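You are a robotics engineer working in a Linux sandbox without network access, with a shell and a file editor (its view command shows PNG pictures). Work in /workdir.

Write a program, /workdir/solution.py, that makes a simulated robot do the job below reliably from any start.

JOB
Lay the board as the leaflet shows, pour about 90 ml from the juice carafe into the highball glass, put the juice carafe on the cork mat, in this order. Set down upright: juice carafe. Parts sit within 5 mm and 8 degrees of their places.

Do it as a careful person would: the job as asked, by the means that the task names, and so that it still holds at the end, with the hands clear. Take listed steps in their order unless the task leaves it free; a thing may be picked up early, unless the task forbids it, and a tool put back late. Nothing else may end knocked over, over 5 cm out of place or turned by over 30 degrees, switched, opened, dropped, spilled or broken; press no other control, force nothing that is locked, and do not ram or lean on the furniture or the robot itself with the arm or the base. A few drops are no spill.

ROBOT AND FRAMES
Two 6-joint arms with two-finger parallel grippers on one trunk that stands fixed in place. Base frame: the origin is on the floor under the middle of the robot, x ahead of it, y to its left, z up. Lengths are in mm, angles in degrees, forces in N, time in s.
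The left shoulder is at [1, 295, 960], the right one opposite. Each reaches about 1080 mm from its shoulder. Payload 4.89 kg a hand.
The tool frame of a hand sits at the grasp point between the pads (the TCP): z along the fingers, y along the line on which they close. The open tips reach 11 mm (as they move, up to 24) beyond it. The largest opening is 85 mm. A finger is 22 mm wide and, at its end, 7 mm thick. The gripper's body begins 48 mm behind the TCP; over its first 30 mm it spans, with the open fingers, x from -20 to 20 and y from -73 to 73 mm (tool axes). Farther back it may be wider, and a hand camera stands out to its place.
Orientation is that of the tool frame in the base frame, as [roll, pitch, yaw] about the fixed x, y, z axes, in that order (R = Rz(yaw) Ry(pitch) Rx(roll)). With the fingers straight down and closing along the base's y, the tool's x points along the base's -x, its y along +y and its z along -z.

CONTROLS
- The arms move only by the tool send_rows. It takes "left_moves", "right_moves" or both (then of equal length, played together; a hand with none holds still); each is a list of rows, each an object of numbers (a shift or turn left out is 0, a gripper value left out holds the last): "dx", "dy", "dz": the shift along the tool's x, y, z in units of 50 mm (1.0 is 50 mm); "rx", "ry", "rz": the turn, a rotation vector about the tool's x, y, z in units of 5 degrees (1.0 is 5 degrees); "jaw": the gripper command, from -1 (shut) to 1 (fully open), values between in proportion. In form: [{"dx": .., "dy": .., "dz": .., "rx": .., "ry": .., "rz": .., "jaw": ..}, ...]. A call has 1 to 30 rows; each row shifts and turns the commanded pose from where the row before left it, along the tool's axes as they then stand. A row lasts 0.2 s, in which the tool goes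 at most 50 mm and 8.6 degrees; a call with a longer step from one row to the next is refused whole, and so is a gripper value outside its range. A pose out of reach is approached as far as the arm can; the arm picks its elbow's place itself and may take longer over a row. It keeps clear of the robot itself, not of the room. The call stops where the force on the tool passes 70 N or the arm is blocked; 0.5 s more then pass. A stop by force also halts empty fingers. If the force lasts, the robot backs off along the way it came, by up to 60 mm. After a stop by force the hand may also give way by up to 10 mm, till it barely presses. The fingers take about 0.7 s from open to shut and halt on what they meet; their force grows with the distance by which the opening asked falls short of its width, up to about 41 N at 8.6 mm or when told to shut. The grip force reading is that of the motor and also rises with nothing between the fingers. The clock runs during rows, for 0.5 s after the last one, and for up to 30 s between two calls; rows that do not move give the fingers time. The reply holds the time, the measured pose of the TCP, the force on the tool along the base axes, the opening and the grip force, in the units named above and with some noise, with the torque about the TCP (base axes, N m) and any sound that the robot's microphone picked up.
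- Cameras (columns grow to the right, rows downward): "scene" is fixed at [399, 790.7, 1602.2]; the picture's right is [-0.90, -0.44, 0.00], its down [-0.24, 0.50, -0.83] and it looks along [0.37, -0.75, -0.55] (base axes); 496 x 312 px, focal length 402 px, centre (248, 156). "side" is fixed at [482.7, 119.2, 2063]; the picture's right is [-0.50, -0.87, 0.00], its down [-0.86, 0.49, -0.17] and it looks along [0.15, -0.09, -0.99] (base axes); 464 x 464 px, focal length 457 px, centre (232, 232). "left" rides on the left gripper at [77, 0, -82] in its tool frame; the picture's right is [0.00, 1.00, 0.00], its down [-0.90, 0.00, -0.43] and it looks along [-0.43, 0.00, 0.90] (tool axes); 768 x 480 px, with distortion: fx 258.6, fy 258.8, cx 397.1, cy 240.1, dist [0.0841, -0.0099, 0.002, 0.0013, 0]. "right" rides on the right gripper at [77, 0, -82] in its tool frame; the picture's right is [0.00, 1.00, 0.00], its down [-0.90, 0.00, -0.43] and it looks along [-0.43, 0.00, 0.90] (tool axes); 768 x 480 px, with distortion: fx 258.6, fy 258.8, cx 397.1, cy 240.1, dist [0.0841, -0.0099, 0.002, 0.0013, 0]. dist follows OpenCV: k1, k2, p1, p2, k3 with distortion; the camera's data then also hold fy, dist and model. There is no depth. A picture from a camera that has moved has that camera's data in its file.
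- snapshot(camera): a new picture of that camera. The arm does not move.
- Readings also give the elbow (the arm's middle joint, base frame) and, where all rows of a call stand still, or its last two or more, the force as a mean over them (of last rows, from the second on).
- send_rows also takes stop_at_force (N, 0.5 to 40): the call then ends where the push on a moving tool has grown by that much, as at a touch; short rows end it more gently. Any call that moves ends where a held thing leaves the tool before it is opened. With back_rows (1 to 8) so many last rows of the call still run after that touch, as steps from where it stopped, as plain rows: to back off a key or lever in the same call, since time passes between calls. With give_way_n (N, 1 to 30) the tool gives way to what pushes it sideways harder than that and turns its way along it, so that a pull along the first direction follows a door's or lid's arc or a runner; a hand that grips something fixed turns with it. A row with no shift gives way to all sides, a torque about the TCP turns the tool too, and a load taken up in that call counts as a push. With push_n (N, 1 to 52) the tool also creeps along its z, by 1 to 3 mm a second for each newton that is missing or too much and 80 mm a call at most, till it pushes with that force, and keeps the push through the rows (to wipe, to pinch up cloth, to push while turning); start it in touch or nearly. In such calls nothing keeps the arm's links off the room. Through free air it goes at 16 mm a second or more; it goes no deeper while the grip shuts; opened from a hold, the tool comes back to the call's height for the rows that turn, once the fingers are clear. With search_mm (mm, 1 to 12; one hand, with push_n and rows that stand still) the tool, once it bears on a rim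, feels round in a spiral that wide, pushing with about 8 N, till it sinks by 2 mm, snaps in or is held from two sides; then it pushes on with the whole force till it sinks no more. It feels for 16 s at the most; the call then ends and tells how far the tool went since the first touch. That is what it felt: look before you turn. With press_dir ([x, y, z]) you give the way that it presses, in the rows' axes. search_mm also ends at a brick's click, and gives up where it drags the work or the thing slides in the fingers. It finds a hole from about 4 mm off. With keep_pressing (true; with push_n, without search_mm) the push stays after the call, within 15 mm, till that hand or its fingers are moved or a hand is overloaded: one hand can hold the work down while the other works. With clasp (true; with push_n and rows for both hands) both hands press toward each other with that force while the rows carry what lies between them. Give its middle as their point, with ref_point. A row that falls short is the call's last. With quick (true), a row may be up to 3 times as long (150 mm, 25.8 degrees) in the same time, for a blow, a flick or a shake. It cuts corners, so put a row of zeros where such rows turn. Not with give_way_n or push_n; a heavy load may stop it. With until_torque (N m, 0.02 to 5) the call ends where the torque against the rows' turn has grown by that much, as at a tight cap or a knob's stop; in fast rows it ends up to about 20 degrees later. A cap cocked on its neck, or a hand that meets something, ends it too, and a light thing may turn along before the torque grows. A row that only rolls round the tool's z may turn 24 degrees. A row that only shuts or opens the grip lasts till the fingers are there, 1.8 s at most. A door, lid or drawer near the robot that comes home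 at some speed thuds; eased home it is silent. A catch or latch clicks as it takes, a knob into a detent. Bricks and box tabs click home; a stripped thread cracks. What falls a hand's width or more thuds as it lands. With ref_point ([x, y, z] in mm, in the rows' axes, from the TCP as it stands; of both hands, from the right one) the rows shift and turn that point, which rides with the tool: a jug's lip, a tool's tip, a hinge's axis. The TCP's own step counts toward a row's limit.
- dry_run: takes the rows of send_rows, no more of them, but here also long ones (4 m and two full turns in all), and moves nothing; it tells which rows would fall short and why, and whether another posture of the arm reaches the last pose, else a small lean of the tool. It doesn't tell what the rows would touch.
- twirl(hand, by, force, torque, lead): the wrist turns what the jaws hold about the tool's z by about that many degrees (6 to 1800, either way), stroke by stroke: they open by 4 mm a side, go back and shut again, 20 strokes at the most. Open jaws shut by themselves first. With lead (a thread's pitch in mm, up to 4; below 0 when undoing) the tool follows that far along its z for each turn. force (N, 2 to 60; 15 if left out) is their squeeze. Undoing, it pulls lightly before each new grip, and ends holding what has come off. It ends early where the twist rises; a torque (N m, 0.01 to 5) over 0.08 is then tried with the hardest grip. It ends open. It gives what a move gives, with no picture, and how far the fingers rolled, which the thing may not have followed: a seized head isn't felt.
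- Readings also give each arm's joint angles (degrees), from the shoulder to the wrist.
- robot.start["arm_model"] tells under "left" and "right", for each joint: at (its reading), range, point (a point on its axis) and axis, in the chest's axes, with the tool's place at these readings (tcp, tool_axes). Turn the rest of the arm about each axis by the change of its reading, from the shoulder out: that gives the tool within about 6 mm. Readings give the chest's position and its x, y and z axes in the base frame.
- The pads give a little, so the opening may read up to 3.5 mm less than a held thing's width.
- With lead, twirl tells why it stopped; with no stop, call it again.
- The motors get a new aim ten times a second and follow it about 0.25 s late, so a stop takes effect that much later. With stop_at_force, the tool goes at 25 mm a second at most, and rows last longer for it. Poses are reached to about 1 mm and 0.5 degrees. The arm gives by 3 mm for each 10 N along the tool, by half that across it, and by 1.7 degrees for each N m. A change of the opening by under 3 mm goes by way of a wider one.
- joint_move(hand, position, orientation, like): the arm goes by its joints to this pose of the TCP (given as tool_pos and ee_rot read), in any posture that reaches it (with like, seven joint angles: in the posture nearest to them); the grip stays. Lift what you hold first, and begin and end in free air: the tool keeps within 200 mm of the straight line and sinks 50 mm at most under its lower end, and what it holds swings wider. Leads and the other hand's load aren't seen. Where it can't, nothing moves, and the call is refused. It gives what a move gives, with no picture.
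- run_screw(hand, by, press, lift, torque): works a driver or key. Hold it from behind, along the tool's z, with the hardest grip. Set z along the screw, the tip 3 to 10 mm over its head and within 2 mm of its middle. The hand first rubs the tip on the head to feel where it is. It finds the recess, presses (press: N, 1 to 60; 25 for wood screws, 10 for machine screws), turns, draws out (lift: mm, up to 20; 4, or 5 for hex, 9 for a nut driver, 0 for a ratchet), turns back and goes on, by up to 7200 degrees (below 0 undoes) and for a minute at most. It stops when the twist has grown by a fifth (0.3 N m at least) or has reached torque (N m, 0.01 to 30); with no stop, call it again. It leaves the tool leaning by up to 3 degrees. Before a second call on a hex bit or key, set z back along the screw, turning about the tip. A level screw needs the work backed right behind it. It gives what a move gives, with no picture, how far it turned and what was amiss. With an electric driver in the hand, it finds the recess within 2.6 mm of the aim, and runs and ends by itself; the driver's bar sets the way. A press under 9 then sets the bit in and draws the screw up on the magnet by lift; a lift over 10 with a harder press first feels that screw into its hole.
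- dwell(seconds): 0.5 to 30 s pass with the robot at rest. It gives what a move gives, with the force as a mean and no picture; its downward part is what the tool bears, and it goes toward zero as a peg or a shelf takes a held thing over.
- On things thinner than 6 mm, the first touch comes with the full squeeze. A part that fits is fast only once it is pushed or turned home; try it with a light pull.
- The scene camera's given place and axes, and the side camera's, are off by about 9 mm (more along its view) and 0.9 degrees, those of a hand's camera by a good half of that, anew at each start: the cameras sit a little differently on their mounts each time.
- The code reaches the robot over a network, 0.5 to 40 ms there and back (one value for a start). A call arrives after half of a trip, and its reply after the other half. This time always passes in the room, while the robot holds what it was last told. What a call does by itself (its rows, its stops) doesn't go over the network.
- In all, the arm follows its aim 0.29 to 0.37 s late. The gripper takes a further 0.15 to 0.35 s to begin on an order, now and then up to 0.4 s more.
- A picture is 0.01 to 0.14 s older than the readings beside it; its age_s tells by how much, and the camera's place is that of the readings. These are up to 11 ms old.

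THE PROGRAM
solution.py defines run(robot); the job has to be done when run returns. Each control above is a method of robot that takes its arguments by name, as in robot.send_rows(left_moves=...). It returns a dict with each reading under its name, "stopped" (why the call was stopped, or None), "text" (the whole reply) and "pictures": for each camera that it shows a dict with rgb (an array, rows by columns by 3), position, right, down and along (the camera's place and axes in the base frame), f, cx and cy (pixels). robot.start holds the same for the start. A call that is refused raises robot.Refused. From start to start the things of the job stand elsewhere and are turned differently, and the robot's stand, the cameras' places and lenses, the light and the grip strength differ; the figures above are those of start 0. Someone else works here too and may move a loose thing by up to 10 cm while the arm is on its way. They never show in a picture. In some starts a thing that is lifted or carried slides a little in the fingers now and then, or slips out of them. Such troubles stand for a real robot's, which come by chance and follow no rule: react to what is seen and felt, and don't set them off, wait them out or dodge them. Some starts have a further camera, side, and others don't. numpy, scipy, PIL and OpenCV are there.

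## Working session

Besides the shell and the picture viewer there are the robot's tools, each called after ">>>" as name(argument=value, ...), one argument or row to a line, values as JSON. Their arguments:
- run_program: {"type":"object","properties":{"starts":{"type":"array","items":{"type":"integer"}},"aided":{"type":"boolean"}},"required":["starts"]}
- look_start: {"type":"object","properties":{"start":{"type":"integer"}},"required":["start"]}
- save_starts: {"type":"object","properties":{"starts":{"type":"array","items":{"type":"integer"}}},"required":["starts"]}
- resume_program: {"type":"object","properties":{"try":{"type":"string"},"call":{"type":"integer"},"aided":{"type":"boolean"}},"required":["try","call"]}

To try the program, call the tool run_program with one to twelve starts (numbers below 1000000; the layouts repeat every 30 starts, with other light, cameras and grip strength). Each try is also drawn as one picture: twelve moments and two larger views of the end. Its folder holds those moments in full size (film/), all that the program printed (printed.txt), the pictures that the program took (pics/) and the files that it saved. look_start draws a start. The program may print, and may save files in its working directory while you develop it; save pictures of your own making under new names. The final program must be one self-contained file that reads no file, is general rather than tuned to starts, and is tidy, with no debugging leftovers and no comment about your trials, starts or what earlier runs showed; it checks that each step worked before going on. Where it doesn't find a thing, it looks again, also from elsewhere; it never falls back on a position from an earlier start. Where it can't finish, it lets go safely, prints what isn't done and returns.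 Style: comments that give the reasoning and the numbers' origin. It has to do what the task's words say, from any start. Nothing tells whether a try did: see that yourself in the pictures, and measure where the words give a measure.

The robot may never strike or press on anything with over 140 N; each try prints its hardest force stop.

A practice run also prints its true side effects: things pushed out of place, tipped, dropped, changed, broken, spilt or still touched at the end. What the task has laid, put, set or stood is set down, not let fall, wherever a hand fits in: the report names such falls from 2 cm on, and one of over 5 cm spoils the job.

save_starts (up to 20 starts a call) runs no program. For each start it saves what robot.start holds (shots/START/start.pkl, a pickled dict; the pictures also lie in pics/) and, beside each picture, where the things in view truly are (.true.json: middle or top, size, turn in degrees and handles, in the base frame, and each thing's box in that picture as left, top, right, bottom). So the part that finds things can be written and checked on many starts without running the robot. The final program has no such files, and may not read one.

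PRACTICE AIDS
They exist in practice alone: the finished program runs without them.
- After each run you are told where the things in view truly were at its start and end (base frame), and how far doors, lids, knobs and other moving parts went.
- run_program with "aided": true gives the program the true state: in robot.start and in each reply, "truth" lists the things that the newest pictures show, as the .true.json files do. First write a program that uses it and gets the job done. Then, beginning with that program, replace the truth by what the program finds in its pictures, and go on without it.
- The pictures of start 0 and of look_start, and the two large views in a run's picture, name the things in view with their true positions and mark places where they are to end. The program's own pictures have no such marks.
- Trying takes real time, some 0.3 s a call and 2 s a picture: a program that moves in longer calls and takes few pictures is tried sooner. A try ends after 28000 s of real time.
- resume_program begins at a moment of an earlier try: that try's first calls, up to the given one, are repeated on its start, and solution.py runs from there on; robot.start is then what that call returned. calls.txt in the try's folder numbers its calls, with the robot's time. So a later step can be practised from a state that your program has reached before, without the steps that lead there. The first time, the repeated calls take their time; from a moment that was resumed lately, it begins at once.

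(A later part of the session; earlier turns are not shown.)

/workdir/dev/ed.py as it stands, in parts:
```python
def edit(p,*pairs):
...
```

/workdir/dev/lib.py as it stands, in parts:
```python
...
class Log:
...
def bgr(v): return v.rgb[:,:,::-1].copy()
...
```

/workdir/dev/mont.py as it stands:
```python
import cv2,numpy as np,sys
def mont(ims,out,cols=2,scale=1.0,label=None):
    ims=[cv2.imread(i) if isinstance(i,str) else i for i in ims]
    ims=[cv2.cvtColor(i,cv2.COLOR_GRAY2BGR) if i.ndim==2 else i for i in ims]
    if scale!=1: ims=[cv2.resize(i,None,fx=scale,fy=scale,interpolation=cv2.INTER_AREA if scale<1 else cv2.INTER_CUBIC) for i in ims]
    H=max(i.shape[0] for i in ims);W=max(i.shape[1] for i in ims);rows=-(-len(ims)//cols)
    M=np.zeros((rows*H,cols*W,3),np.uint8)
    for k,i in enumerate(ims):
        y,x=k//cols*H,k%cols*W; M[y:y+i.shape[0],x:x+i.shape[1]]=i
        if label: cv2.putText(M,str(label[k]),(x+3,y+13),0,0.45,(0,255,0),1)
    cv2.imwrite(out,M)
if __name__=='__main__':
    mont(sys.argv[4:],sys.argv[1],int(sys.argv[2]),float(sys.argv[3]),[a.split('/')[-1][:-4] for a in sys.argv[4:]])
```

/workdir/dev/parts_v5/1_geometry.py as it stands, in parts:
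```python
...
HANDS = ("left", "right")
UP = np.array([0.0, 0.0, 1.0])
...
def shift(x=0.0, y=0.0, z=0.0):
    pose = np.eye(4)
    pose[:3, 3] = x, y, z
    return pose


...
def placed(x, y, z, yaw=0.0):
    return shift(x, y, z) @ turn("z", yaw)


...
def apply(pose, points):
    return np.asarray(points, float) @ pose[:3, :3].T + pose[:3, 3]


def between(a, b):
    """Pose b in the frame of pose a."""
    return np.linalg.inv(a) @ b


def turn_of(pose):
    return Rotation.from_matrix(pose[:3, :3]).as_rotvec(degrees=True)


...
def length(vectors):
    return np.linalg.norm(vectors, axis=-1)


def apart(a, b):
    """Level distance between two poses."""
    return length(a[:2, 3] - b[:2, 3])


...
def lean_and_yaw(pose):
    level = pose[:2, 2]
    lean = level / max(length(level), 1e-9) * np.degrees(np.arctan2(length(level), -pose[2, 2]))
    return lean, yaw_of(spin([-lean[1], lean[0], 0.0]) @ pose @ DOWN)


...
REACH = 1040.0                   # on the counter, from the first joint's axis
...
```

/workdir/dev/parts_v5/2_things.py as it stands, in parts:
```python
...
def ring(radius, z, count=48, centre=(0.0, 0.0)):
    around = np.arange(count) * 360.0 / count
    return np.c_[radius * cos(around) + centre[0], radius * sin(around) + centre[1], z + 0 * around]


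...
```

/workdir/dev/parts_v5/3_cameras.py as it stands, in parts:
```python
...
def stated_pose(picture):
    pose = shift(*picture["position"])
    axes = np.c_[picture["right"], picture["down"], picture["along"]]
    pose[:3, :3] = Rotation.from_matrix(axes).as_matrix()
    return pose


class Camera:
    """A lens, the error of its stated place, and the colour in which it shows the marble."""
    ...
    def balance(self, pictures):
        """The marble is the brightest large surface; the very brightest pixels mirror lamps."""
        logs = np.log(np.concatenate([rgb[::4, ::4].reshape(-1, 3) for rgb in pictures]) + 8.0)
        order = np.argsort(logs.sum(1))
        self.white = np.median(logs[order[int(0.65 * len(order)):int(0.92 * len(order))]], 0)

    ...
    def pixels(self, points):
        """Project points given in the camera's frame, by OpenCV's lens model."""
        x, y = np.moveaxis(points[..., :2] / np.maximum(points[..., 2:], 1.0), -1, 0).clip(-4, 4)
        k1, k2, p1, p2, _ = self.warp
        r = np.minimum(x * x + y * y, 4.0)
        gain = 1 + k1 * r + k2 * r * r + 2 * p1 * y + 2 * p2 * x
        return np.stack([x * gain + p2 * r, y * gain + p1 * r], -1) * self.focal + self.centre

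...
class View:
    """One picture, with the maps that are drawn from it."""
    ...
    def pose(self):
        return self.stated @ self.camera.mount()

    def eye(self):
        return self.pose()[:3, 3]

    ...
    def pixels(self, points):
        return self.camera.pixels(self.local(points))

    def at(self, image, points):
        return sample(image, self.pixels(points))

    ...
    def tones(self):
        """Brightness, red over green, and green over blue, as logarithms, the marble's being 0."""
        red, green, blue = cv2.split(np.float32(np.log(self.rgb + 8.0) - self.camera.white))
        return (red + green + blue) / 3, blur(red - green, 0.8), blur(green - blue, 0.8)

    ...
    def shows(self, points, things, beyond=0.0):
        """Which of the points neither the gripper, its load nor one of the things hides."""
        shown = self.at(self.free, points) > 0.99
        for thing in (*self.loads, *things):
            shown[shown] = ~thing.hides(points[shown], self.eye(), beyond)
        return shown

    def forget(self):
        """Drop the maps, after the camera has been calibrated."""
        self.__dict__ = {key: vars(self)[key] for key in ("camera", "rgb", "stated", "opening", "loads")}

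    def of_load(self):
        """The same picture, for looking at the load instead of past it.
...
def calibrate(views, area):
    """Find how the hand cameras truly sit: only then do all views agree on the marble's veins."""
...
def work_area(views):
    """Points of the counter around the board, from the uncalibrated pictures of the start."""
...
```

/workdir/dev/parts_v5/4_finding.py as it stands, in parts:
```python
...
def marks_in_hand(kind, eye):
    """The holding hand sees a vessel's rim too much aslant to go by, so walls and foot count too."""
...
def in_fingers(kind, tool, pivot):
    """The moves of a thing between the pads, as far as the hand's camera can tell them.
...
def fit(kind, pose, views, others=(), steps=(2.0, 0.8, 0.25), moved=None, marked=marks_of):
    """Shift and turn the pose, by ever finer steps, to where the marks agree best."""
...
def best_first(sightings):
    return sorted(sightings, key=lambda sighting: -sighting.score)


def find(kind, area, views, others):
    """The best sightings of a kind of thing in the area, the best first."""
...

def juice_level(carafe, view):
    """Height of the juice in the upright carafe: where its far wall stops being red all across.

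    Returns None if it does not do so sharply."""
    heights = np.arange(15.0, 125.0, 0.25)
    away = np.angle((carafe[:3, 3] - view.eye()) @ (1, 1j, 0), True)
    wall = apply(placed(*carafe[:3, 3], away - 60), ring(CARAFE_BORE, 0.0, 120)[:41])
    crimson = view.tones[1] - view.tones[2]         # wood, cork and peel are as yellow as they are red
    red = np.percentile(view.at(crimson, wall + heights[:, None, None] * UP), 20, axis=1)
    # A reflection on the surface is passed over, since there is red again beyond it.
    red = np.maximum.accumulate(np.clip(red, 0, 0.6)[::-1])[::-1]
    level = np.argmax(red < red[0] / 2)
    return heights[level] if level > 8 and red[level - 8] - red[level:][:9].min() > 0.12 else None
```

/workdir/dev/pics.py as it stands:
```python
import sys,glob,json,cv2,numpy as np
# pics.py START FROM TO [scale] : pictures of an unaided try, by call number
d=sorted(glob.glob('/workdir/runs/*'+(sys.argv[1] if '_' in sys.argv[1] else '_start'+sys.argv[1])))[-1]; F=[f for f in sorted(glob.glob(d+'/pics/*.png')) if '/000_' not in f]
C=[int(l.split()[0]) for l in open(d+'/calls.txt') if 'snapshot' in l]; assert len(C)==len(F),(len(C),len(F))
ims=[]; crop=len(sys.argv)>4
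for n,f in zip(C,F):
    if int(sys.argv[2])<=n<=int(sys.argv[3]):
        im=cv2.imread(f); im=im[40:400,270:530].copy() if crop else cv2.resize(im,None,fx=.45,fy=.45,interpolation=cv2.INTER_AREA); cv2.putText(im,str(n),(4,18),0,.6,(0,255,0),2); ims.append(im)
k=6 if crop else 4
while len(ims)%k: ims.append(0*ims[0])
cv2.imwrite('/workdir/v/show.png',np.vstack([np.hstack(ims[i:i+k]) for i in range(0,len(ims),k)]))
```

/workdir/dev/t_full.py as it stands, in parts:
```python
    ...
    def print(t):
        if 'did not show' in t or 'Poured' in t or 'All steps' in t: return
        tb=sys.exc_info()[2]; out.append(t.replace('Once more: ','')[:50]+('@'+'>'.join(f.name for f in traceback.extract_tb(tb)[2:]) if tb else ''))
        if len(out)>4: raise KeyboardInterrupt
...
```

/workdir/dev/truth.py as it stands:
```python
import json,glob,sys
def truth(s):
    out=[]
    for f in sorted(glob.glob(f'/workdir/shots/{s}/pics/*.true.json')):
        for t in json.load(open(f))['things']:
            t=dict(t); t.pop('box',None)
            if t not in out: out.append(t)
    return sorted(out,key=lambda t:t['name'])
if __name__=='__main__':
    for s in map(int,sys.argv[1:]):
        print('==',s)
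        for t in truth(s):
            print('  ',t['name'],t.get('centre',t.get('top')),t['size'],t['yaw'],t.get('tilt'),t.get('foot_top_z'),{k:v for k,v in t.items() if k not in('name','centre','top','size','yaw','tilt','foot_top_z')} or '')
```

>>> run_program(
  starts=[400,401,402,403,404,405,406,407,408,409],
)

```text
start 400: the program ran to its end; ended at 587 s after 282 calls; force stops 0; side effects: none; picture: runs/052_start400/film.png
truly, at the start (base frame, mm): serving board middle [734.0, -45.0, 956.0], turned -70.0 degrees; highball glass middle [539.0, -308.0, 1017.0], turned -30.0 degrees; large ice cube middle [763.0, 135.0, 959.0], turned 116.0 degrees; large ice cube middle [682.0, 152.0, 959.0], turned -122.0 degrees; large ice cube middle [667.0, 218.0, 959.0], turned -38.0 degrees; large ice cube middle [722.0, 405.0, 963.0], turned -165.0 degrees; notched orange wedge middle [846.0, 190.0, 983.0], turned -111.0 degrees; almond ramekin middle [536.0, -186.0, 962.0], turned -118.0 degrees; copper straw middle [882.0, -84.0, 965.0], turned -87.0 degrees; juice carafe middle [842.0, -276.0, 1018.0], turned 132.0 degrees; cork mat top [720.0, -260.0, 950.0], turned -90.0 degrees; rocks glass middle [510.0, 110.0, 1002.0], turned -79.0 degrees
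truly, at the end (base frame, mm): serving board middle [734.0, -45.0, 956.0], turned -70.0 degrees; highball glass middle [732.0, 6.0, 1032.0], turned -41.0 degrees; large ice cube middle [731.0, 7.0, 1042.0], turned 95.0 degrees; large ice cube middle [730.0, 4.0, 986.0], turned -131.0 degrees; large ice cube middle [735.0, 11.0, 1014.0], turned -71.0 degrees; large ice cube middle [733.0, 5.0, 1070.0], turned 111.0 degrees; notched orange wedge middle [723.0, 33.0, 1103.0], turned 110.0 degrees; almond ramekin middle [771.0, -98.0, 977.0], turned -113.0 degrees; copper straw middle [692.0, -62.0, 964.0], turned -70.0 degrees; juice carafe middle [720.0, -260.0, 1023.0], turned 129.0 degrees; cork mat top [720.0, -260.0, 950.0], turned -90.0 degrees
Poured 86 ml.
All steps are done.

start 401: the program ran to its end; ended at 646 s after 318 calls; force stops 0; side effects: none; picture: runs/052_start401/film.png
truly, at the start (base frame, mm): serving board middle [752.0, 2.0, 956.0], turned -96.0 degrees; highball glass middle [565.0, -230.0, 1017.0], turned -84.0 degrees; large ice cube middle [743.0, 224.0, 959.0], turned -26.0 degrees; large ice cube middle [496.0, 274.0, 959.0], turned 95.0 degrees; large ice cube middle [656.0, 281.0, 959.0], turned 112.0 degrees; large ice cube middle [522.0, -10.0, 959.0], turned 126.0 degrees; notched orange wedge middle [881.0, 208.0, 960.0], turned -47.0 degrees; almond ramekin middle [452.0, -80.0, 962.0], turned -13.0 degrees; copper straw middle [896.0, -2.0, 965.0], turned -76.0 degrees; juice carafe middle [598.0, -23.0, 1018.0], turned -95.0 degrees; cork mat top [720.0, -260.0, 950.0], turned -90.0 degrees; rocks glass middle [510.0, 110.0, 1002.0], turned -79.0 degrees
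truly, at the end (base frame, mm): serving board middle [752.0, 2.0, 956.0], turned -96.0 degrees; highball glass middle [773.0, 51.0, 1032.0], turned -30.0 degrees; large ice cube middle [775.0, 53.0, 1070.0], turned -50.0 degrees; large ice cube middle [768.0, 47.0, 1014.0], turned 130.0 degrees; large ice cube middle [778.0, 54.0, 1042.0], turned 128.0 degrees; large ice cube middle [781.0, 53.0, 986.0], turned 100.0 degrees; notched orange wedge middle [777.0, 78.0, 1103.0], turned -98.0 degrees; almond ramekin middle [762.0, -61.0, 977.0], turned -64.0 degrees; copper straw middle [708.0, 6.0, 964.0], turned -96.0 degrees; juice carafe middle [720.0, -261.0, 1023.0], turned 176.0 degrees; cork mat top [720.0, -260.0, 950.0], turned -90.0 degrees
Once more: the straw did not show where it had been.
Poured 86 ml.
Once more: the carafe did not show where it had been.
All steps are done.

start 402: the program ran to its end; ended at 584 s after 288 calls; force stops 0; side effects: none; picture: runs/052_start402/film.png
truly, at the start (base frame, mm): serving board middle [704.0, -60.0, 956.0], turned 174.0 degrees; highball glass middle [561.0, -276.0, 1017.0], turned 143.0 degrees; large ice cube middle [596.0, 268.0, 959.0], turned 150.0 degrees; large ice cube middle [847.0, 238.0, 963.0], turned -101.0 degrees; large ice cube middle [938.0, 215.0, 959.0], turned 104.0 degrees; large ice cube middle [521.0, 103.0, 959.0], turned 92.0 degrees; notched orange wedge middle [818.0, 58.0, 983.0], turned -86.0 degrees; almond ramekin middle [487.0, -169.0, 962.0], turned 138.0 degrees; copper straw middle [879.0, -83.0, 965.0], turned -104.0 degrees; juice carafe middle [731.0, -222.0, 1018.0], turned -9.0 degrees; cork mat top [720.0, -360.0, 950.0], turned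 -90.0 degrees; rocks glass middle [510.0, 10.0, 1002.0], turned -79.0 degrees
truly, at the end (base frame, mm): serving board middle [704.0, -60.0, 956.0], turned 174.0 degrees; highball glass middle [753.0, -80.0, 1032.0], turned 107.0 degrees; large ice cube middle [749.0, -81.0, 1014.0], turned 84.0 degrees; large ice cube middle [750.0, -75.0, 1070.0], turned -141.0 degrees; large ice cube middle [750.0, -74.0, 1042.0], turned 54.0 degrees; large ice cube middle [755.0, -79.0, 986.0], turned 144.0 degrees; notched orange wedge middle [780.0, -83.0, 1103.0], turned 174.0 degrees; almond ramekin middle [641.0, -71.0, 977.0], turned 116.0 degrees; copper straw middle [706.0, -14.0, 964.0], turned 174.0 degrees; juice carafe middle [719.0, -358.0, 1023.0], turned -58.0 degrees; cork mat top [720.0, -360.0, 950.0], turned -90.0 degrees
Poured 87 ml.
Once more: the carafe did not show where it had been.
All steps are done.

start 403: the program ran to its end; ended at 637 s after 335 calls; force stops 0; side effects: none; picture: runs/052_start403/film.png
truly, at the start (base frame, mm): serving board middle [723.0, 106.0, 956.0], turned -177.0 degrees; highball glass middle [607.0, -81.0, 1017.0], turned -56.0 degrees; large ice cube middle [673.0, 272.0, 959.0], turned 29.0 degrees; large ice cube middle [914.0, 476.0, 963.0], turned -25.0 degrees; large ice cube middle [611.0, 215.0, 959.0], turned 62.0 degrees; large ice cube middle [654.0, 488.0, 959.0], turned 0.0 degrees; notched orange wedge middle [815.0, 224.0, 960.0], turned 49.0 degrees; almond ramekin middle [469.0, -111.0, 962.0], turned -3.0 degrees; copper straw middle [903.0, 182.0, 965.0], turned -82.0 degrees; juice carafe middle [887.0, -117.0, 1018.0], turned -119.0 degrees; cork mat top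 [720.0, -160.0, 950.0], turned -90.0 degrees; rocks glass middle [510.0, 210.0, 1002.0], turned -79.0 degrees
truly, at the end (base frame, mm): serving board middle [723.0, 106.0, 956.0], turned -177.0 degrees; highball glass middle [775.0, 92.0, 1032.0], turned -97.0 degrees; large ice cube middle [780.0, 91.0, 1014.0], turned 35.0 degrees; large ice cube middle [774.0, 89.0, 1070.0], turned -72.0 degrees; large ice cube middle [770.0, 94.0, 986.0], turned 93.0 degrees; large ice cube middle [776.0, 89.0, 1042.0], turned 18.0 degrees; notched orange wedge middle [802.0, 94.0, 1103.0], turned -176.0 degrees; almond ramekin middle [662.0, 86.0, 977.0], turned -44.0 degrees; copper straw middle [720.0, 152.0, 964.0], turned 4.0 degrees; juice carafe middle [719.0, -160.0, 1023.0], turned 114.0 degrees; cork mat top [720.0, -160.0, 950.0], turned -90.0 degrees; rocks glass middle [510.0, 210.0, 1002.0], turned -79.0 degrees
Poured 86 ml.
Once more: the carafe did not show where it had been.
All steps are done.

start 404: the program ran to its end; ended at 706 s after 338 calls; force stops 0; side effects: none; picture: runs/052_start404/film.png
truly, at the start (base frame, mm): serving board middle [765.0, -103.0, 956.0], turned -82.0 degrees; highball glass middle [489.0, -199.0, 1017.0], turned -129.0 degrees; large ice cube middle [826.0, 136.0, 959.0], turned -76.0 degrees; large ice cube middle [660.0, 190.0, 959.0], turned -82.0 degrees; large ice cube middle [620.0, 284.0, 959.0], turned -90.0 degrees; large ice cube middle [640.0, 96.0, 959.0], turned -38.0 degrees; notched orange wedge middle [758.0, 76.0, 983.0], turned -100.0 degrees; almond ramekin middle [592.0, -436.0, 962.0], turned 178.0 degrees; copper straw middle [880.0, -6.0, 965.0], turned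 -92.0 degrees; juice carafe middle [933.0, -376.0, 1018.0], turned -107.0 degrees; cork mat top [720.0, -360.0, 950.0], turned -90.0 degrees; rocks glass middle [510.0, 10.0, 1002.0], turned -79.0 degrees
truly, at the end (base frame, mm): serving board middle [765.0, -103.0, 956.0], turned -82.0 degrees; highball glass middle [773.0, -51.0, 1032.0], turned -136.0 degrees; large ice cube middle [772.0, -50.0, 1070.0], turned -112.0 degrees; large ice cube middle [773.0, -50.0, 1042.0], turned -37.0 degrees; large ice cube middle [772.0, -53.0, 1014.0], turned -157.0 degrees; large ice cube middle [772.0, -51.0, 986.0], turned -7.0 degrees; notched orange wedge middle [771.0, -24.0, 1103.0], turned -83.0 degrees; almond ramekin middle [789.0, -163.0, 977.0], turned 125.0 degrees; copper straw middle [720.0, -110.0, 964.0], turned -82.0 degrees; juice carafe middle [722.0, -361.0, 1023.0], turned 131.0 degrees; cork mat top [720.0, -360.0, 950.0], turned -90.0 degrees
Once more: the straw did not show where it had been.
Poured 88 ml.
Once more: the carafe did not show where it had been.
All steps are done.

start 405: the program ran to its end; ended at 2355 s after 1216 calls; force stops 0; side effects: none; picture: runs/052_start405/film.png
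truly, at the start (base frame, mm): serving board middle [723.0, -119.0, 956.0], turned -55.0 degrees; highball glass middle [544.0, -356.0, 1017.0], turned 164.0 degrees; large ice cube middle [590.0, 245.0, 959.0], turned 113.0 degrees; large ice cube middle [652.0, 113.0, 959.0], turned 157.0 degrees; large ice cube middle [720.0, 105.0, 959.0], turned -152.0 degrees; large ice cube middle [614.0, 177.0, 959.0], turned -109.0 degrees; notched orange wedge middle [795.0, 62.0, 983.0], turned -84.0 degrees; almond ramekin middle [526.0, -138.0, 962.0], turned -139.0 degrees; copper straw middle [890.0, -38.0, 965.0], turned -103.0 degrees; juice carafe middle [946.0, -321.0, 1018.0], turned -175.0 degrees; cork mat top [720.0, -360.0, 950.0], turned -90.0 degrees; rocks glass middle [510.0, 10.0, 1002.0], turned -79.0 degrees
truly, at the end (base frame, mm): serving board middle [723.0, -119.0, 956.0], turned -55.0 degrees; highball glass middle [598.0, -221.0, 1017.0], turned -1.0 degrees; large ice cube middle [711.0, -69.0, 993.0], turned 77.0 degrees; large ice cube middle [706.0, -72.0, 1050.0], turned 116.0 degrees; large ice cube middle [703.0, -72.0, 1078.0], turned -147.0 degrees; large ice cube middle [710.0, -72.0, 1022.0], turned -139.0 degrees; notched orange wedge middle [691.0, -47.0, 1104.0], turned 126.0 degrees; almond ramekin middle [771.0, -161.0, 977.0], turned -149.0 degrees; copper straw middle [686.0, -145.0, 964.0], turned -55.0 degrees; juice carafe middle [707.0, -69.0, 1033.0], turned -125.0 degrees; cork mat top [720.0, -360.0, 950.0], turned -90.0 degrees
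Once more: the glass did not show where it had been.
Poured 0 ml.
Poured 2 ml.
Poured 2 ml.
Poured 3 ml.
Poured 2 ml.
Poured 3 ml.
Poured 4 ml.
Poured 4 ml.
Poured 3 ml.
Poured 3 ml.
Poured 4 ml.
Poured 3 ml.
Poured 4 ml.
Poured 4 ml.
Poured 5 ml.
Poured 4 ml.
Poured 4 ml.
Poured 4 ml.
Poured 5 ml.
Poured 4 ml.
Poured 5 ml.
Poured 4 ml.
Poured 5 ml.
Poured 5 ml.
Poured 4 ml.
Poured 5 ml.
Poured 5 ml.
Not done: 90 ml of juice into the glass; the carafe onto the cork mat.

start 406: the program ran to its end; ended at 627 s after 311 calls; force stops 0; side effects: none; picture: runs/052_start406/film.png
truly, at the start (base frame, mm): serving board middle [610.0, 519.0, 956.0], turned -49.0 degrees; highball glass middle [514.0, 271.0, 1017.0], turned 141.0 degrees; large ice cube middle [436.0, 353.0, 959.0], turned -107.0 degrees; large ice cube middle [581.0, 778.0, 959.0], turned -87.0 degrees; large ice cube middle [400.0, 584.0, 959.0], turned 78.0 degrees; large ice cube middle [240.0, 678.0, 959.0], turned -3.0 degrees; notched orange wedge middle [516.0, 724.0, 983.0], turned -23.0 degrees; almond ramekin middle [659.0, 222.0, 962.0], turned -86.0 degrees; copper straw middle [718.0, 624.0, 965.0], turned -53.0 degrees; juice carafe middle [521.0, 396.0, 1018.0], turned 175.0 degrees; cork mat top [764.0, 325.0, 950.0], turned -45.0 degrees; rocks glass middle [354.0, 438.0, 1002.0], turned -34.0 degrees
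truly, at the end (base frame, mm): serving board middle [610.0, 519.0, 956.0], turned -49.0 degrees; highball glass middle [589.0, 568.0, 1032.0], turned 92.0 degrees; large ice cube middle [594.0, 573.0, 986.0], turned -119.0 degrees; large ice cube middle [587.0, 569.0, 1070.0], turned -48.0 degrees; large ice cube middle [585.0, 566.0, 1014.0], turned 117.0 degrees; large ice cube middle [591.0, 567.0, 1042.0], turned -63.0 degrees; notched orange wedge middle [571.0, 589.0, 1103.0], turned 132.0 degrees; almond ramekin middle [663.0, 482.0, 977.0], turned -89.0 degrees; copper straw middle [576.0, 488.0, 964.0], turned -48.0 degrees; juice carafe middle [763.0, 326.0, 1023.0], turned 138.0 degrees; cork mat top [764.0, 325.0, 950.0], turned -45.0 degrees; rocks glass middle [354.0, 438.0, 1002.0], turned -34.0 degrees; garnish cup middle [492.0, 734.0, 965.0], turned -23.0 degrees
Once more: the glass did not show where it had been.
Once more: the straw did not show where it had been.
Poured 86 ml.
Once more: the carafe did not show where it had been.
All steps are done.

start 407: the program ran to its end; ended at 508 s after 306 calls; force stops 0; side effects: spilled 42 ml or g; something was spilt; picture: runs/052_start407/film.png
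truly, at the start (base frame, mm): serving board middle [770.0, -6.0, 956.0], turned -97.0 degrees; highball glass middle [523.0, -218.0, 1017.0], turned 3.0 degrees; large ice cube middle [768.0, 183.0, 959.0], turned 168.0 degrees; large ice cube middle [515.0, 3.0, 959.0], turned -141.0 degrees; large ice cube middle [644.0, 146.0, 959.0], turned -56.0 degrees; large ice cube middle [550.0, 198.0, 959.0], turned 9.0 degrees; notched orange wedge middle [872.0, 213.0, 983.0], turned -89.0 degrees; almond ramekin middle [638.0, 13.0, 962.0], turned 89.0 degrees; copper straw middle [899.0, -7.0, 965.0], turned -92.0 degrees; juice carafe middle [603.0, -129.0, 1018.0], turned 81.0 degrees; cork mat top [720.0, -260.0, 950.0], turned -90.0 degrees; rocks glass middle [510.0, 110.0, 1002.0], turned -79.0 degrees
truly, at the end (base frame, mm): serving board middle [781.0, -7.0, 956.0], turned -101.0 degrees; highball glass middle [615.0, 37.0, 975.0], turned 30.0 degrees; large ice cube middle [768.0, 183.0, 959.0], turned 168.0 degrees; large ice cube middle [515.0, 3.0, 959.0], turned -141.0 degrees; large ice cube middle [644.0, 146.0, 959.0], turned -56.0 degrees; large ice cube middle [550.0, 198.0, 959.0], turned 9.0 degrees; notched orange wedge middle [872.0, 213.0, 983.0], turned -89.0 degrees; almond ramekin middle [699.0, 47.0, 962.0], turned -3.0 degrees; copper straw middle [899.0, -7.0, 965.0], turned -92.0 degrees; juice carafe middle [603.0, -129.0, 1018.0], turned 81.0 degrees; cork mat top [720.0, -260.0, 950.0], turned -90.0 degrees
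The glass does not show well in the fingers.
Once more: the board did not show where it had been.
The glass does not show well in the fingers.
Once more: the left arm stopped on its way: it fell short.
Once more: the left arm stopped on its way: it fell short.
The glass does not show well in the fingers.
Once more: the left arm stopped on its way: it fell short.
The glass does not show well in the fingers.
Once more: the left arm stopped on its way: it fell short.
Once more: the left arm stopped on its way: it fell short.
The glass does not show well in the fingers.
The glass does not show well in the fingers.
The glass does not show well in the fingers.
The glass does not show well in the fingers.
The glass does not show well in the fingers.
The glass does not show well in the fingers.
The glass does not show well in the fingers.
The glass does not show well in the fingers.
The glass does not show well in the fingers.
The glass does not show well in the fingers.
The glass does not show well in the fingers.
The glass does not show well in the fingers.
The glass does not show well in the fingers.
The glass does not show well in the fingers.
The glass does not show well in the fingers.
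The glass does not show well in the fingers.
The glass does not show well in the fingers.
The glass does not show well in the fingers.
The glass does not show well in the fingers.
Once more: the glass did not show where it had been.
Giving up: the glass was not found.
Not done: the highball glass into its recess; the ice cubes into the glass; the orange wedge onto the rim; the ramekin into its recess; the straw into the groove; 90 ml of juice into the glass; the carafe onto the cork mat.

start 408: the program ran to its end; ended at 649 s after 330 calls; force stops 0; side effects: none; picture: runs/052_start408/film.png
truly, at the start (base frame, mm): serving board middle [719.0, -12.0, 956.0], turned -89.0 degrees; highball glass middle [694.0, -390.0, 1017.0], turned 140.0 degrees; large ice cube middle [635.0, 181.0, 959.0], turned 134.0 degrees; large ice cube middle [909.0, 293.0, 959.0], turned 177.0 degrees; large ice cube middle [675.0, 376.0, 963.0], turned 163.0 degrees; large ice cube middle [767.0, 367.0, 963.0], turned 64.0 degrees; notched orange wedge middle [838.0, 184.0, 983.0], turned -101.0 degrees; almond ramekin middle [545.0, -281.0, 962.0], turned -51.0 degrees; copper straw middle [859.0, 5.0, 965.0], turned -77.0 degrees; juice carafe middle [547.0, -185.0, 1018.0], turned 41.0 degrees; cork mat top [720.0, -260.0, 950.0], turned -90.0 degrees; rocks glass middle [510.0, 110.0, 1002.0], turned -79.0 degrees
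truly, at the end (base frame, mm): serving board middle [719.0, -12.0, 956.0], turned -89.0 degrees; highball glass middle [734.0, 36.0, 1032.0], turned 170.0 degrees; large ice cube middle [739.0, 38.0, 986.0], turned 118.0 degrees; large ice cube middle [732.0, 37.0, 1070.0], turned 135.0 degrees; large ice cube middle [729.0, 35.0, 1014.0], turned 111.0 degrees; large ice cube middle [737.0, 38.0, 1042.0], turned 132.0 degrees; notched orange wedge middle [734.0, 64.0, 1103.0], turned 90.0 degrees; almond ramekin middle [736.0, -74.0, 977.0], turned -95.0 degrees; copper straw middle [672.0, -13.0, 964.0], turned -90.0 degrees; juice carafe middle [720.0, -259.0, 1023.0], turned 12.0 degrees; cork mat top [720.0, -260.0, 950.0], turned -90.0 degrees
Once more: the glass did not show where it had been.
Once more: the cube did not show where it had been.
Once more: the glass did not show where it had been.
Poured 93 ml.
Once more: the mat did not show where it had been.
All steps are done.

start 409: the program ran to its end; ended at 725 s after 363 calls; force stops 0; side effects: none; picture: runs/052_start409/film.png
truly, at the start (base frame, mm): serving board middle [732.0, 58.0, 956.0], turned -93.0 degrees; highball glass middle [615.0, -257.0, 1017.0], turned -79.0 degrees; large ice cube middle [721.0, 262.0, 959.0], turned -94.0 degrees; large ice cube middle [861.0, 310.0, 963.0], turned 179.0 degrees; large ice cube middle [704.0, 385.0, 959.0], turned 107.0 degrees; large ice cube middle [650.0, 234.0, 959.0], turned 47.0 degrees; notched orange wedge middle [893.0, 172.0, 951.0], turned 48.0 degrees; almond ramekin middle [531.0, -111.0, 962.0], turned -63.0 degrees; copper straw middle [880.0, 35.0, 965.0], turned -92.0 degrees; juice carafe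 middle [822.0, -121.0, 1018.0], turned -151.0 degrees; cork mat top [720.0, -260.0, 950.0], turned -90.0 degrees; rocks glass middle [510.0, 110.0, 1002.0], turned -79.0 degrees
truly, at the end (base frame, mm): serving board middle [732.0, 58.0, 956.0], turned -93.0 degrees; highball glass middle [751.0, 107.0, 1032.0], turned -27.0 degrees; large ice cube middle [750.0, 112.0, 1014.0], turned -77.0 degrees; large ice cube middle [750.0, 106.0, 1070.0], turned 175.0 degrees; large ice cube middle [750.0, 108.0, 1042.0], turned 101.0 degrees; large ice cube middle [754.0, 108.0, 986.0], turned 43.0 degrees; notched orange wedge middle [753.0, 135.0, 1103.0], turned 88.0 degrees; almond ramekin middle [744.0, -5.0, 977.0], turned -94.0 degrees; copper straw middle [685.0, 61.0, 964.0], turned 87.0 degrees; juice carafe middle [719.0, -261.0, 1023.0], turned 135.0 degrees; cork mat top [720.0, -260.0, 950.0], turned -90.0 degrees
Poured 76 ml.
Poured 90 ml.
Once more: the carafe did not show where it had been.
All steps are done.
```

```bash
cd /workdir; python3 dev/pics.py 405 0 75; cp v/show.png v/a405.png; python3 dev/pics.py 407 38 125; sed -n 38,100p runs/052_start407/calls.txt | awk '{printf "%s %s %s;",$1,$2,substr($4,1,4)}'; cat runs/052_start405/pics/005_left.json | head -c 700
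```

```text
38 62.5 snap;39 95.6 send;40 100.2 send;41 101.0 send;42 101.1 snap;43 102.4 send;44 107.1 send;45 109.1 send;46 109.9 send;47 112.2 send;48 118.8 send;49 119.7 send;50 119.7 snap;51 124.3 send;52 125.1 send;53 125.1 snap;54 129.1 send;55 129.9 send;56 129.9 snap;57 133.2 send;58 134.0 send;59 134.0 snap;60 137.1 send;61 140.8 send;62 141.6 send;63 141.6 snap;64 144.4 send;65 145.8 send;66 147.1 send;67 148.5 send;68 149.8 send;69 150.6 send;70 150.6 snap;71 153.4 send;72 154.9 send;73 156.1 send;74 156.9 send;75 157.0 snap;76 159.6 send;77 161.0 send;78 162.2 send;79 163.7 send;80 164.9 send;81 165.8 send;82 165.8 snap;83 168.6 send;84 169.7 send;85 170.5 send;86 170.5 snap;87 171.8 send;88 172.7 send;89 173.9 send;90 174.7 send;91 174.7 snap;92 175.9 send;93 176.8 send;94 178.0 send;95 178.8 send;96 178.8 snap;97 180.2 send;98 181.0 send;99 182.1 send;100 182.9 send;{"position": [608.1, 44.1, 1308.7], "right": [-0.0011, 1.0, -0.0009], "down": [0.7943, 0.0014, 0.6075], "along": [0.6075, -0.0, -0.7943], "f": 258.6, "cx": 397.1, "cy": 240.1, "fy": 258.8, "dist": [0.0841, -0.0099, 0.002, 0.0013, 0], "model": "radial", "age_s": 0.028}
```

View /workdir/v/a405.png

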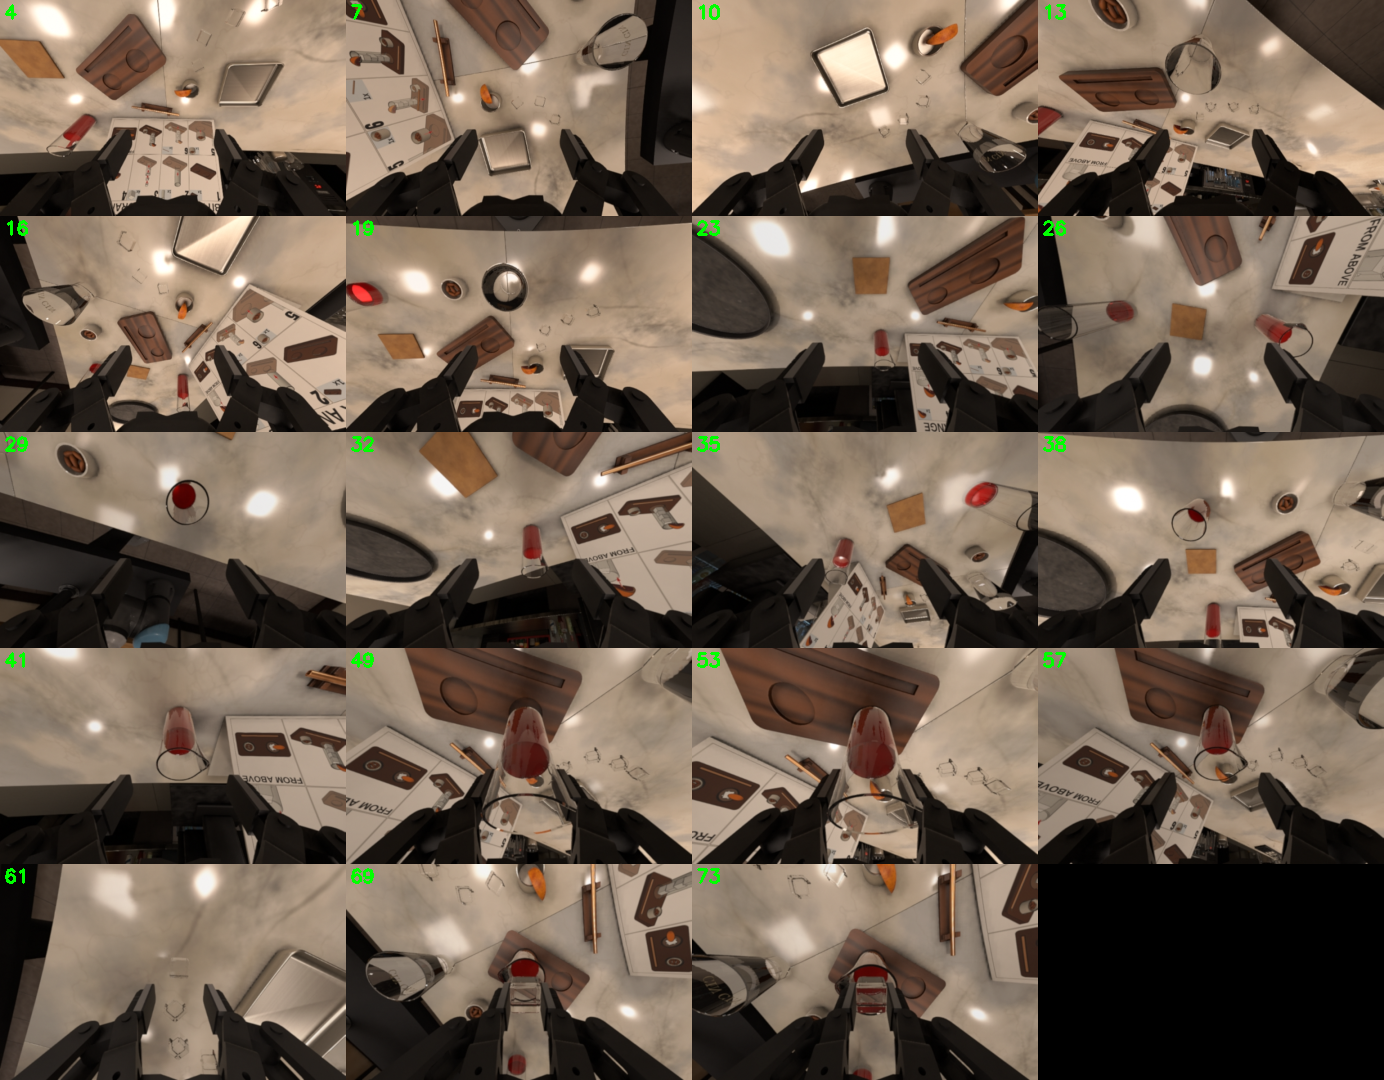

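View /workdir/v/show.png

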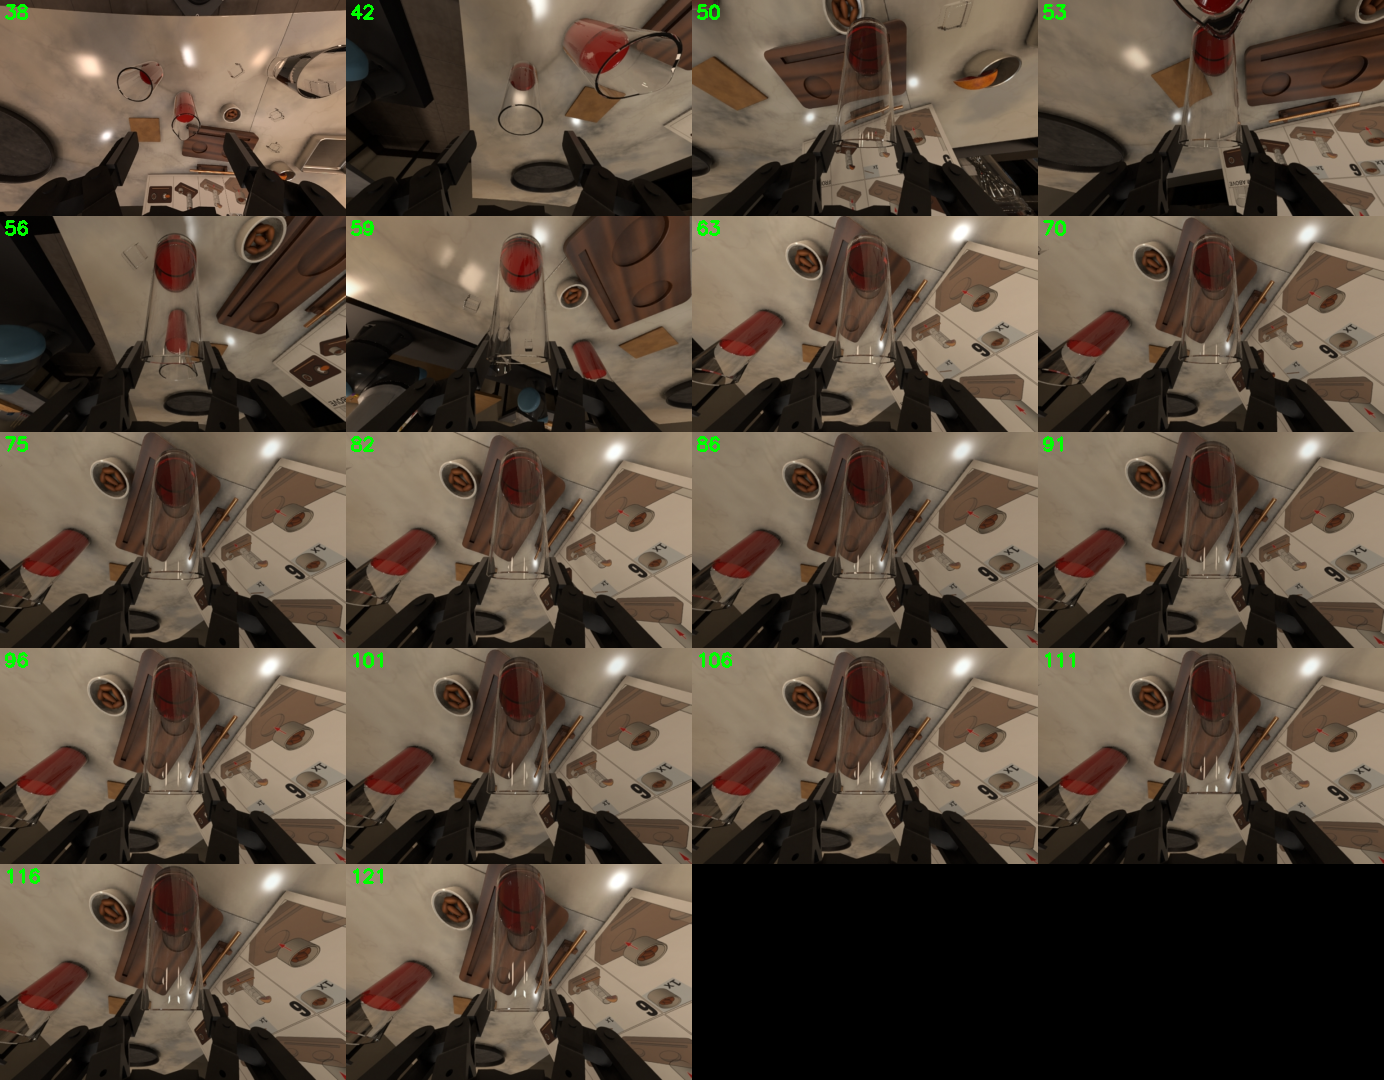

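```bash
cd /workdir; python3 - <<'E'
import sys; sys.path.insert(0,'dev'); from ed import edit
edit('4',('''def juice_level(carafe, view):''','''def fullness(pose, views, others):
    """The share of side views in which a vessel is red at a height that only the full carafe reaches."""
    points, red, count = apply(pose, ring(9, 80, 8)), 0.0, 0.01
    for view in views:
        aslant = apart(view.pose(), pose) / length(view.eye() - points[0])
        weights = view.shows(points, others) * min(aslant, 0.7) ** 4       # from above, any bottom is red
        red, count = red + weights @ (view.at(view.tones[1] - view.tones[2], points) > 0.2), count + weights.sum()
    return red / count


def juice_level(carafe, view):'''))
E
cat > dev/unaided.py <<'E'
import os,json; os.environ['OPENBLAS_NUM_THREADS']='1'
exec(open('/workdir/dev/lib.py').read())
def load(d,upto):
    pic=lambda f:dict(json.load(open(f[:-3]+'json')),rgb=cv2.imread(f)[:,:,::-1].copy())
    ON=np.eye(4); ON[:3,:3]=np.array([[0,1,0],[-.9026,0,-.4305],[-.4305,0,.9026]]).T; ON[:3,3]=77,0,-82
    cams={}
    for h in HANDS: p=pic(f'{d}/pics/000_{h}.png'); S=stated_pose(p); cams[h]=Camera(p,S@np.linalg.inv(ON))
    first=[View(Camera(pic(f)),pic(f)) for f in glob.glob(d+'/pics/000_s*.png')]+[View(cams[h],pic(f'{d}/pics/000_{h}.png')) for h in HANDS]
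    a=work_area(first); area=a[np.minimum(length(a-[60,420,960]),length(a-[60,-420,960]))<REACH]
    F=[f for f in sorted(glob.glob(d+'/pics/*.png')) if '/000_' not in f]; C=[int(l.split()[0]) for l in open(d+'/calls.txt') if 'snapshot' in l]
    V={n:View(cams[f[:-4].split('_')[-1]],pic(f)) for n,f in zip(C,F) if n<=upto}; S=[v for n,v in V.items() if n<=38]
    for c in cams.values(): c.balance([v.rgb for v in S if v.camera is c])
    print('cal',calibrate(S,area)); return V,S,area,ON
E
cat > /tmp/a.py <<'E'
exec(open('/workdir/dev/unaided.py').read())
V,S,area,ON=load('runs/052_start405',38)
for k in ('carafe','glass'):
    for s in find(k,area,S,[])[:4]: print(k,s.pose[:3,3],'%.2f full %.2f'%(s.score,fullness(s.pose,S,[])))
for d in sorted(glob.glob('runs/0[45]*/cal.pkl'))[:12]:
    G=Log(d[:-8]); print([(t.kind[0],round(float(fullness(t.pose,G.survey,[])),2)) for t in G.things if t.kind in('glass','carafe')],end=' ',flush=True)
E
cat > /tmp/b.py <<'E'
exec(open('/workdir/dev/unaided.py').read())
V,S,area,ON=load('runs/052_start407',121)
tool=lambda v:v.stated@np.linalg.inv(ON)
inh=between(tool(V[42])@shift(z=70),placed(523,-218,945,0)); print(np.linalg.inv(inh)[:3,3],lean_and_yaw(np.linalg.inv(inh)))
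pickle.dump(({n:v for n,v in V.items() if n>=50},inh,ON),open('/tmp/407.pkl','wb')); ims=[]
for n in (50,53,56,59,63,70,86,121):
    v=V[n]; v.opening=58.; v.forget(); T=tool(v); B=T@inh; mv=in_fingers('carafe',T,apply(B,113*UP)); W=[v.of_load()]
    R=best_first(fit('glass',mv(B,s),W,(),(1.2,),mv,marks_in_hand) for s in product(range(0,-50,-5),range(-42,43,6),[0]))
    R=best_first(fit('glass',s.pose,W,(),(.6,.25),mv,marks_in_hand) for s in R[:4])
    print(n,['%.2f sw %.1f rim %s'%(s.score,length(turn_of(between(B,s.pose))),(apply(between(B,s.pose),144*UP)-144*UP).round()) for s in R[:3]])
    im=bgr(v)
    for f,pts,_ in marks_in_hand('glass',apply(np.linalg.inv(R[0].pose),v.eye())):
        for q in v.pixels(apply(R[0].pose,pts.mean(1))): cv2.circle(im,tuple(q.round().astype(int).tolist()),0,(0,255,0),-1)
    ims.append(np.uint8(np.clip(im[:400,290:500]*1.5,0,255)))
cv2.imwrite('v/show.png',np.hstack(ims))
E
(timeout 70 python3 /tmp/a.py > /tmp/a.txt 2>&1 &); timeout 70 python3 /tmp/b.py; sleep 8; cat /tmp/a.txt
```

```text
cal 0.18176132138281448
[  0.29   2.19 122.72] (array([  3.8 , -14.31]), np.float64(-74.87735514867431))
50 ['0.47 sw 24.4 rim [  0.  -3. -25.]', '0.47 sw 24.4 rim [  0.  -3. -25.]', '0.47 sw 24.4 rim [  0.  -3. -25.]']
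53 ['0.36 sw 25.0 rim [  1.  -3. -25.]', '0.36 sw 25.1 rim [  1.  -3. -25.]', '0.36 sw 25.1 rim [  1.  -3. -25.]']
56 ['0.40 sw 22.9 rim [  0.  -2. -25.]', '0.40 sw 22.9 rim [  0.  -2. -25.]', '0.40 sw 22.9 rim [  0.  -2. -25.]']
59 ['0.45 sw 23.9 rim [  0.  -2. -26.]', '0.45 sw 23.9 rim [  0.  -2. -26.]', '0.44 sw 23.9 rim [  0.  -2. -25.]']
63 ['0.48 sw 24.8 rim [  1.  -3. -25.]', '0.48 sw 25.8 rim [  1.  -2. -26.]', '0.46 sw 23.5 rim [  2.  -2. -25.]']
70 ['0.49 sw 26.0 rim [  1.  -2. -26.]', '0.49 sw 25.9 rim [  1.  -2. -26.]', '0.48 sw 25.0 rim [  1.  -3. -25.]']
86 ['0.52 sw 27.5 rim [  1.  -3. -25.]', '0.52 sw 27.5 rim [  1.  -3. -25.]', '0.52 sw 27.5 rim [  1.  -3. -25.]']
121 ['0.45 sw 31.9 rim [  2.  -4. -24.]', '0.45 sw 31.8 rim [  2.  -4. -24.]', '0.45 sw 29.0 rim [ -0.  -4. -24.]']
cal 0.22739912899882855
carafe [ 544.6  -354.86  945.  ] 0.55 full 0.02
carafe [ 944.39 -320.06  945.  ] 0.52 full 0.95
carafe [ 921.14 -309.86  945.  ] 0.21 full 0.87
glass [ 544.5  -354.65  945.  ] 0.60 full 0.01
glass [ 544.5  -354.75  945.  ] 0.60 full 0.01
glass [ 943.8  -319.95  945.  ] 0.37 full 0.95
glass [ 999.  -330.5  945. ] 0.21 full 0.00
[('g', 0.04), ('c', 1.0)] [('g', 0.03), ('c', 1.0)] [('g', 0.03), ('c', 1.0)] [('g', 0.0), ('c', 1.0)] [('g', 0.05), ('c', 1.0)] [('g', 0.01), ('c', 1.0)] [('g', 0.03), ('c', 1.0)] [('g', 0.05), ('c', 0.9)] [('g', 0.03), ('c', 1.0)] [('g', 0.08), ('c', 1.0)] 
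```

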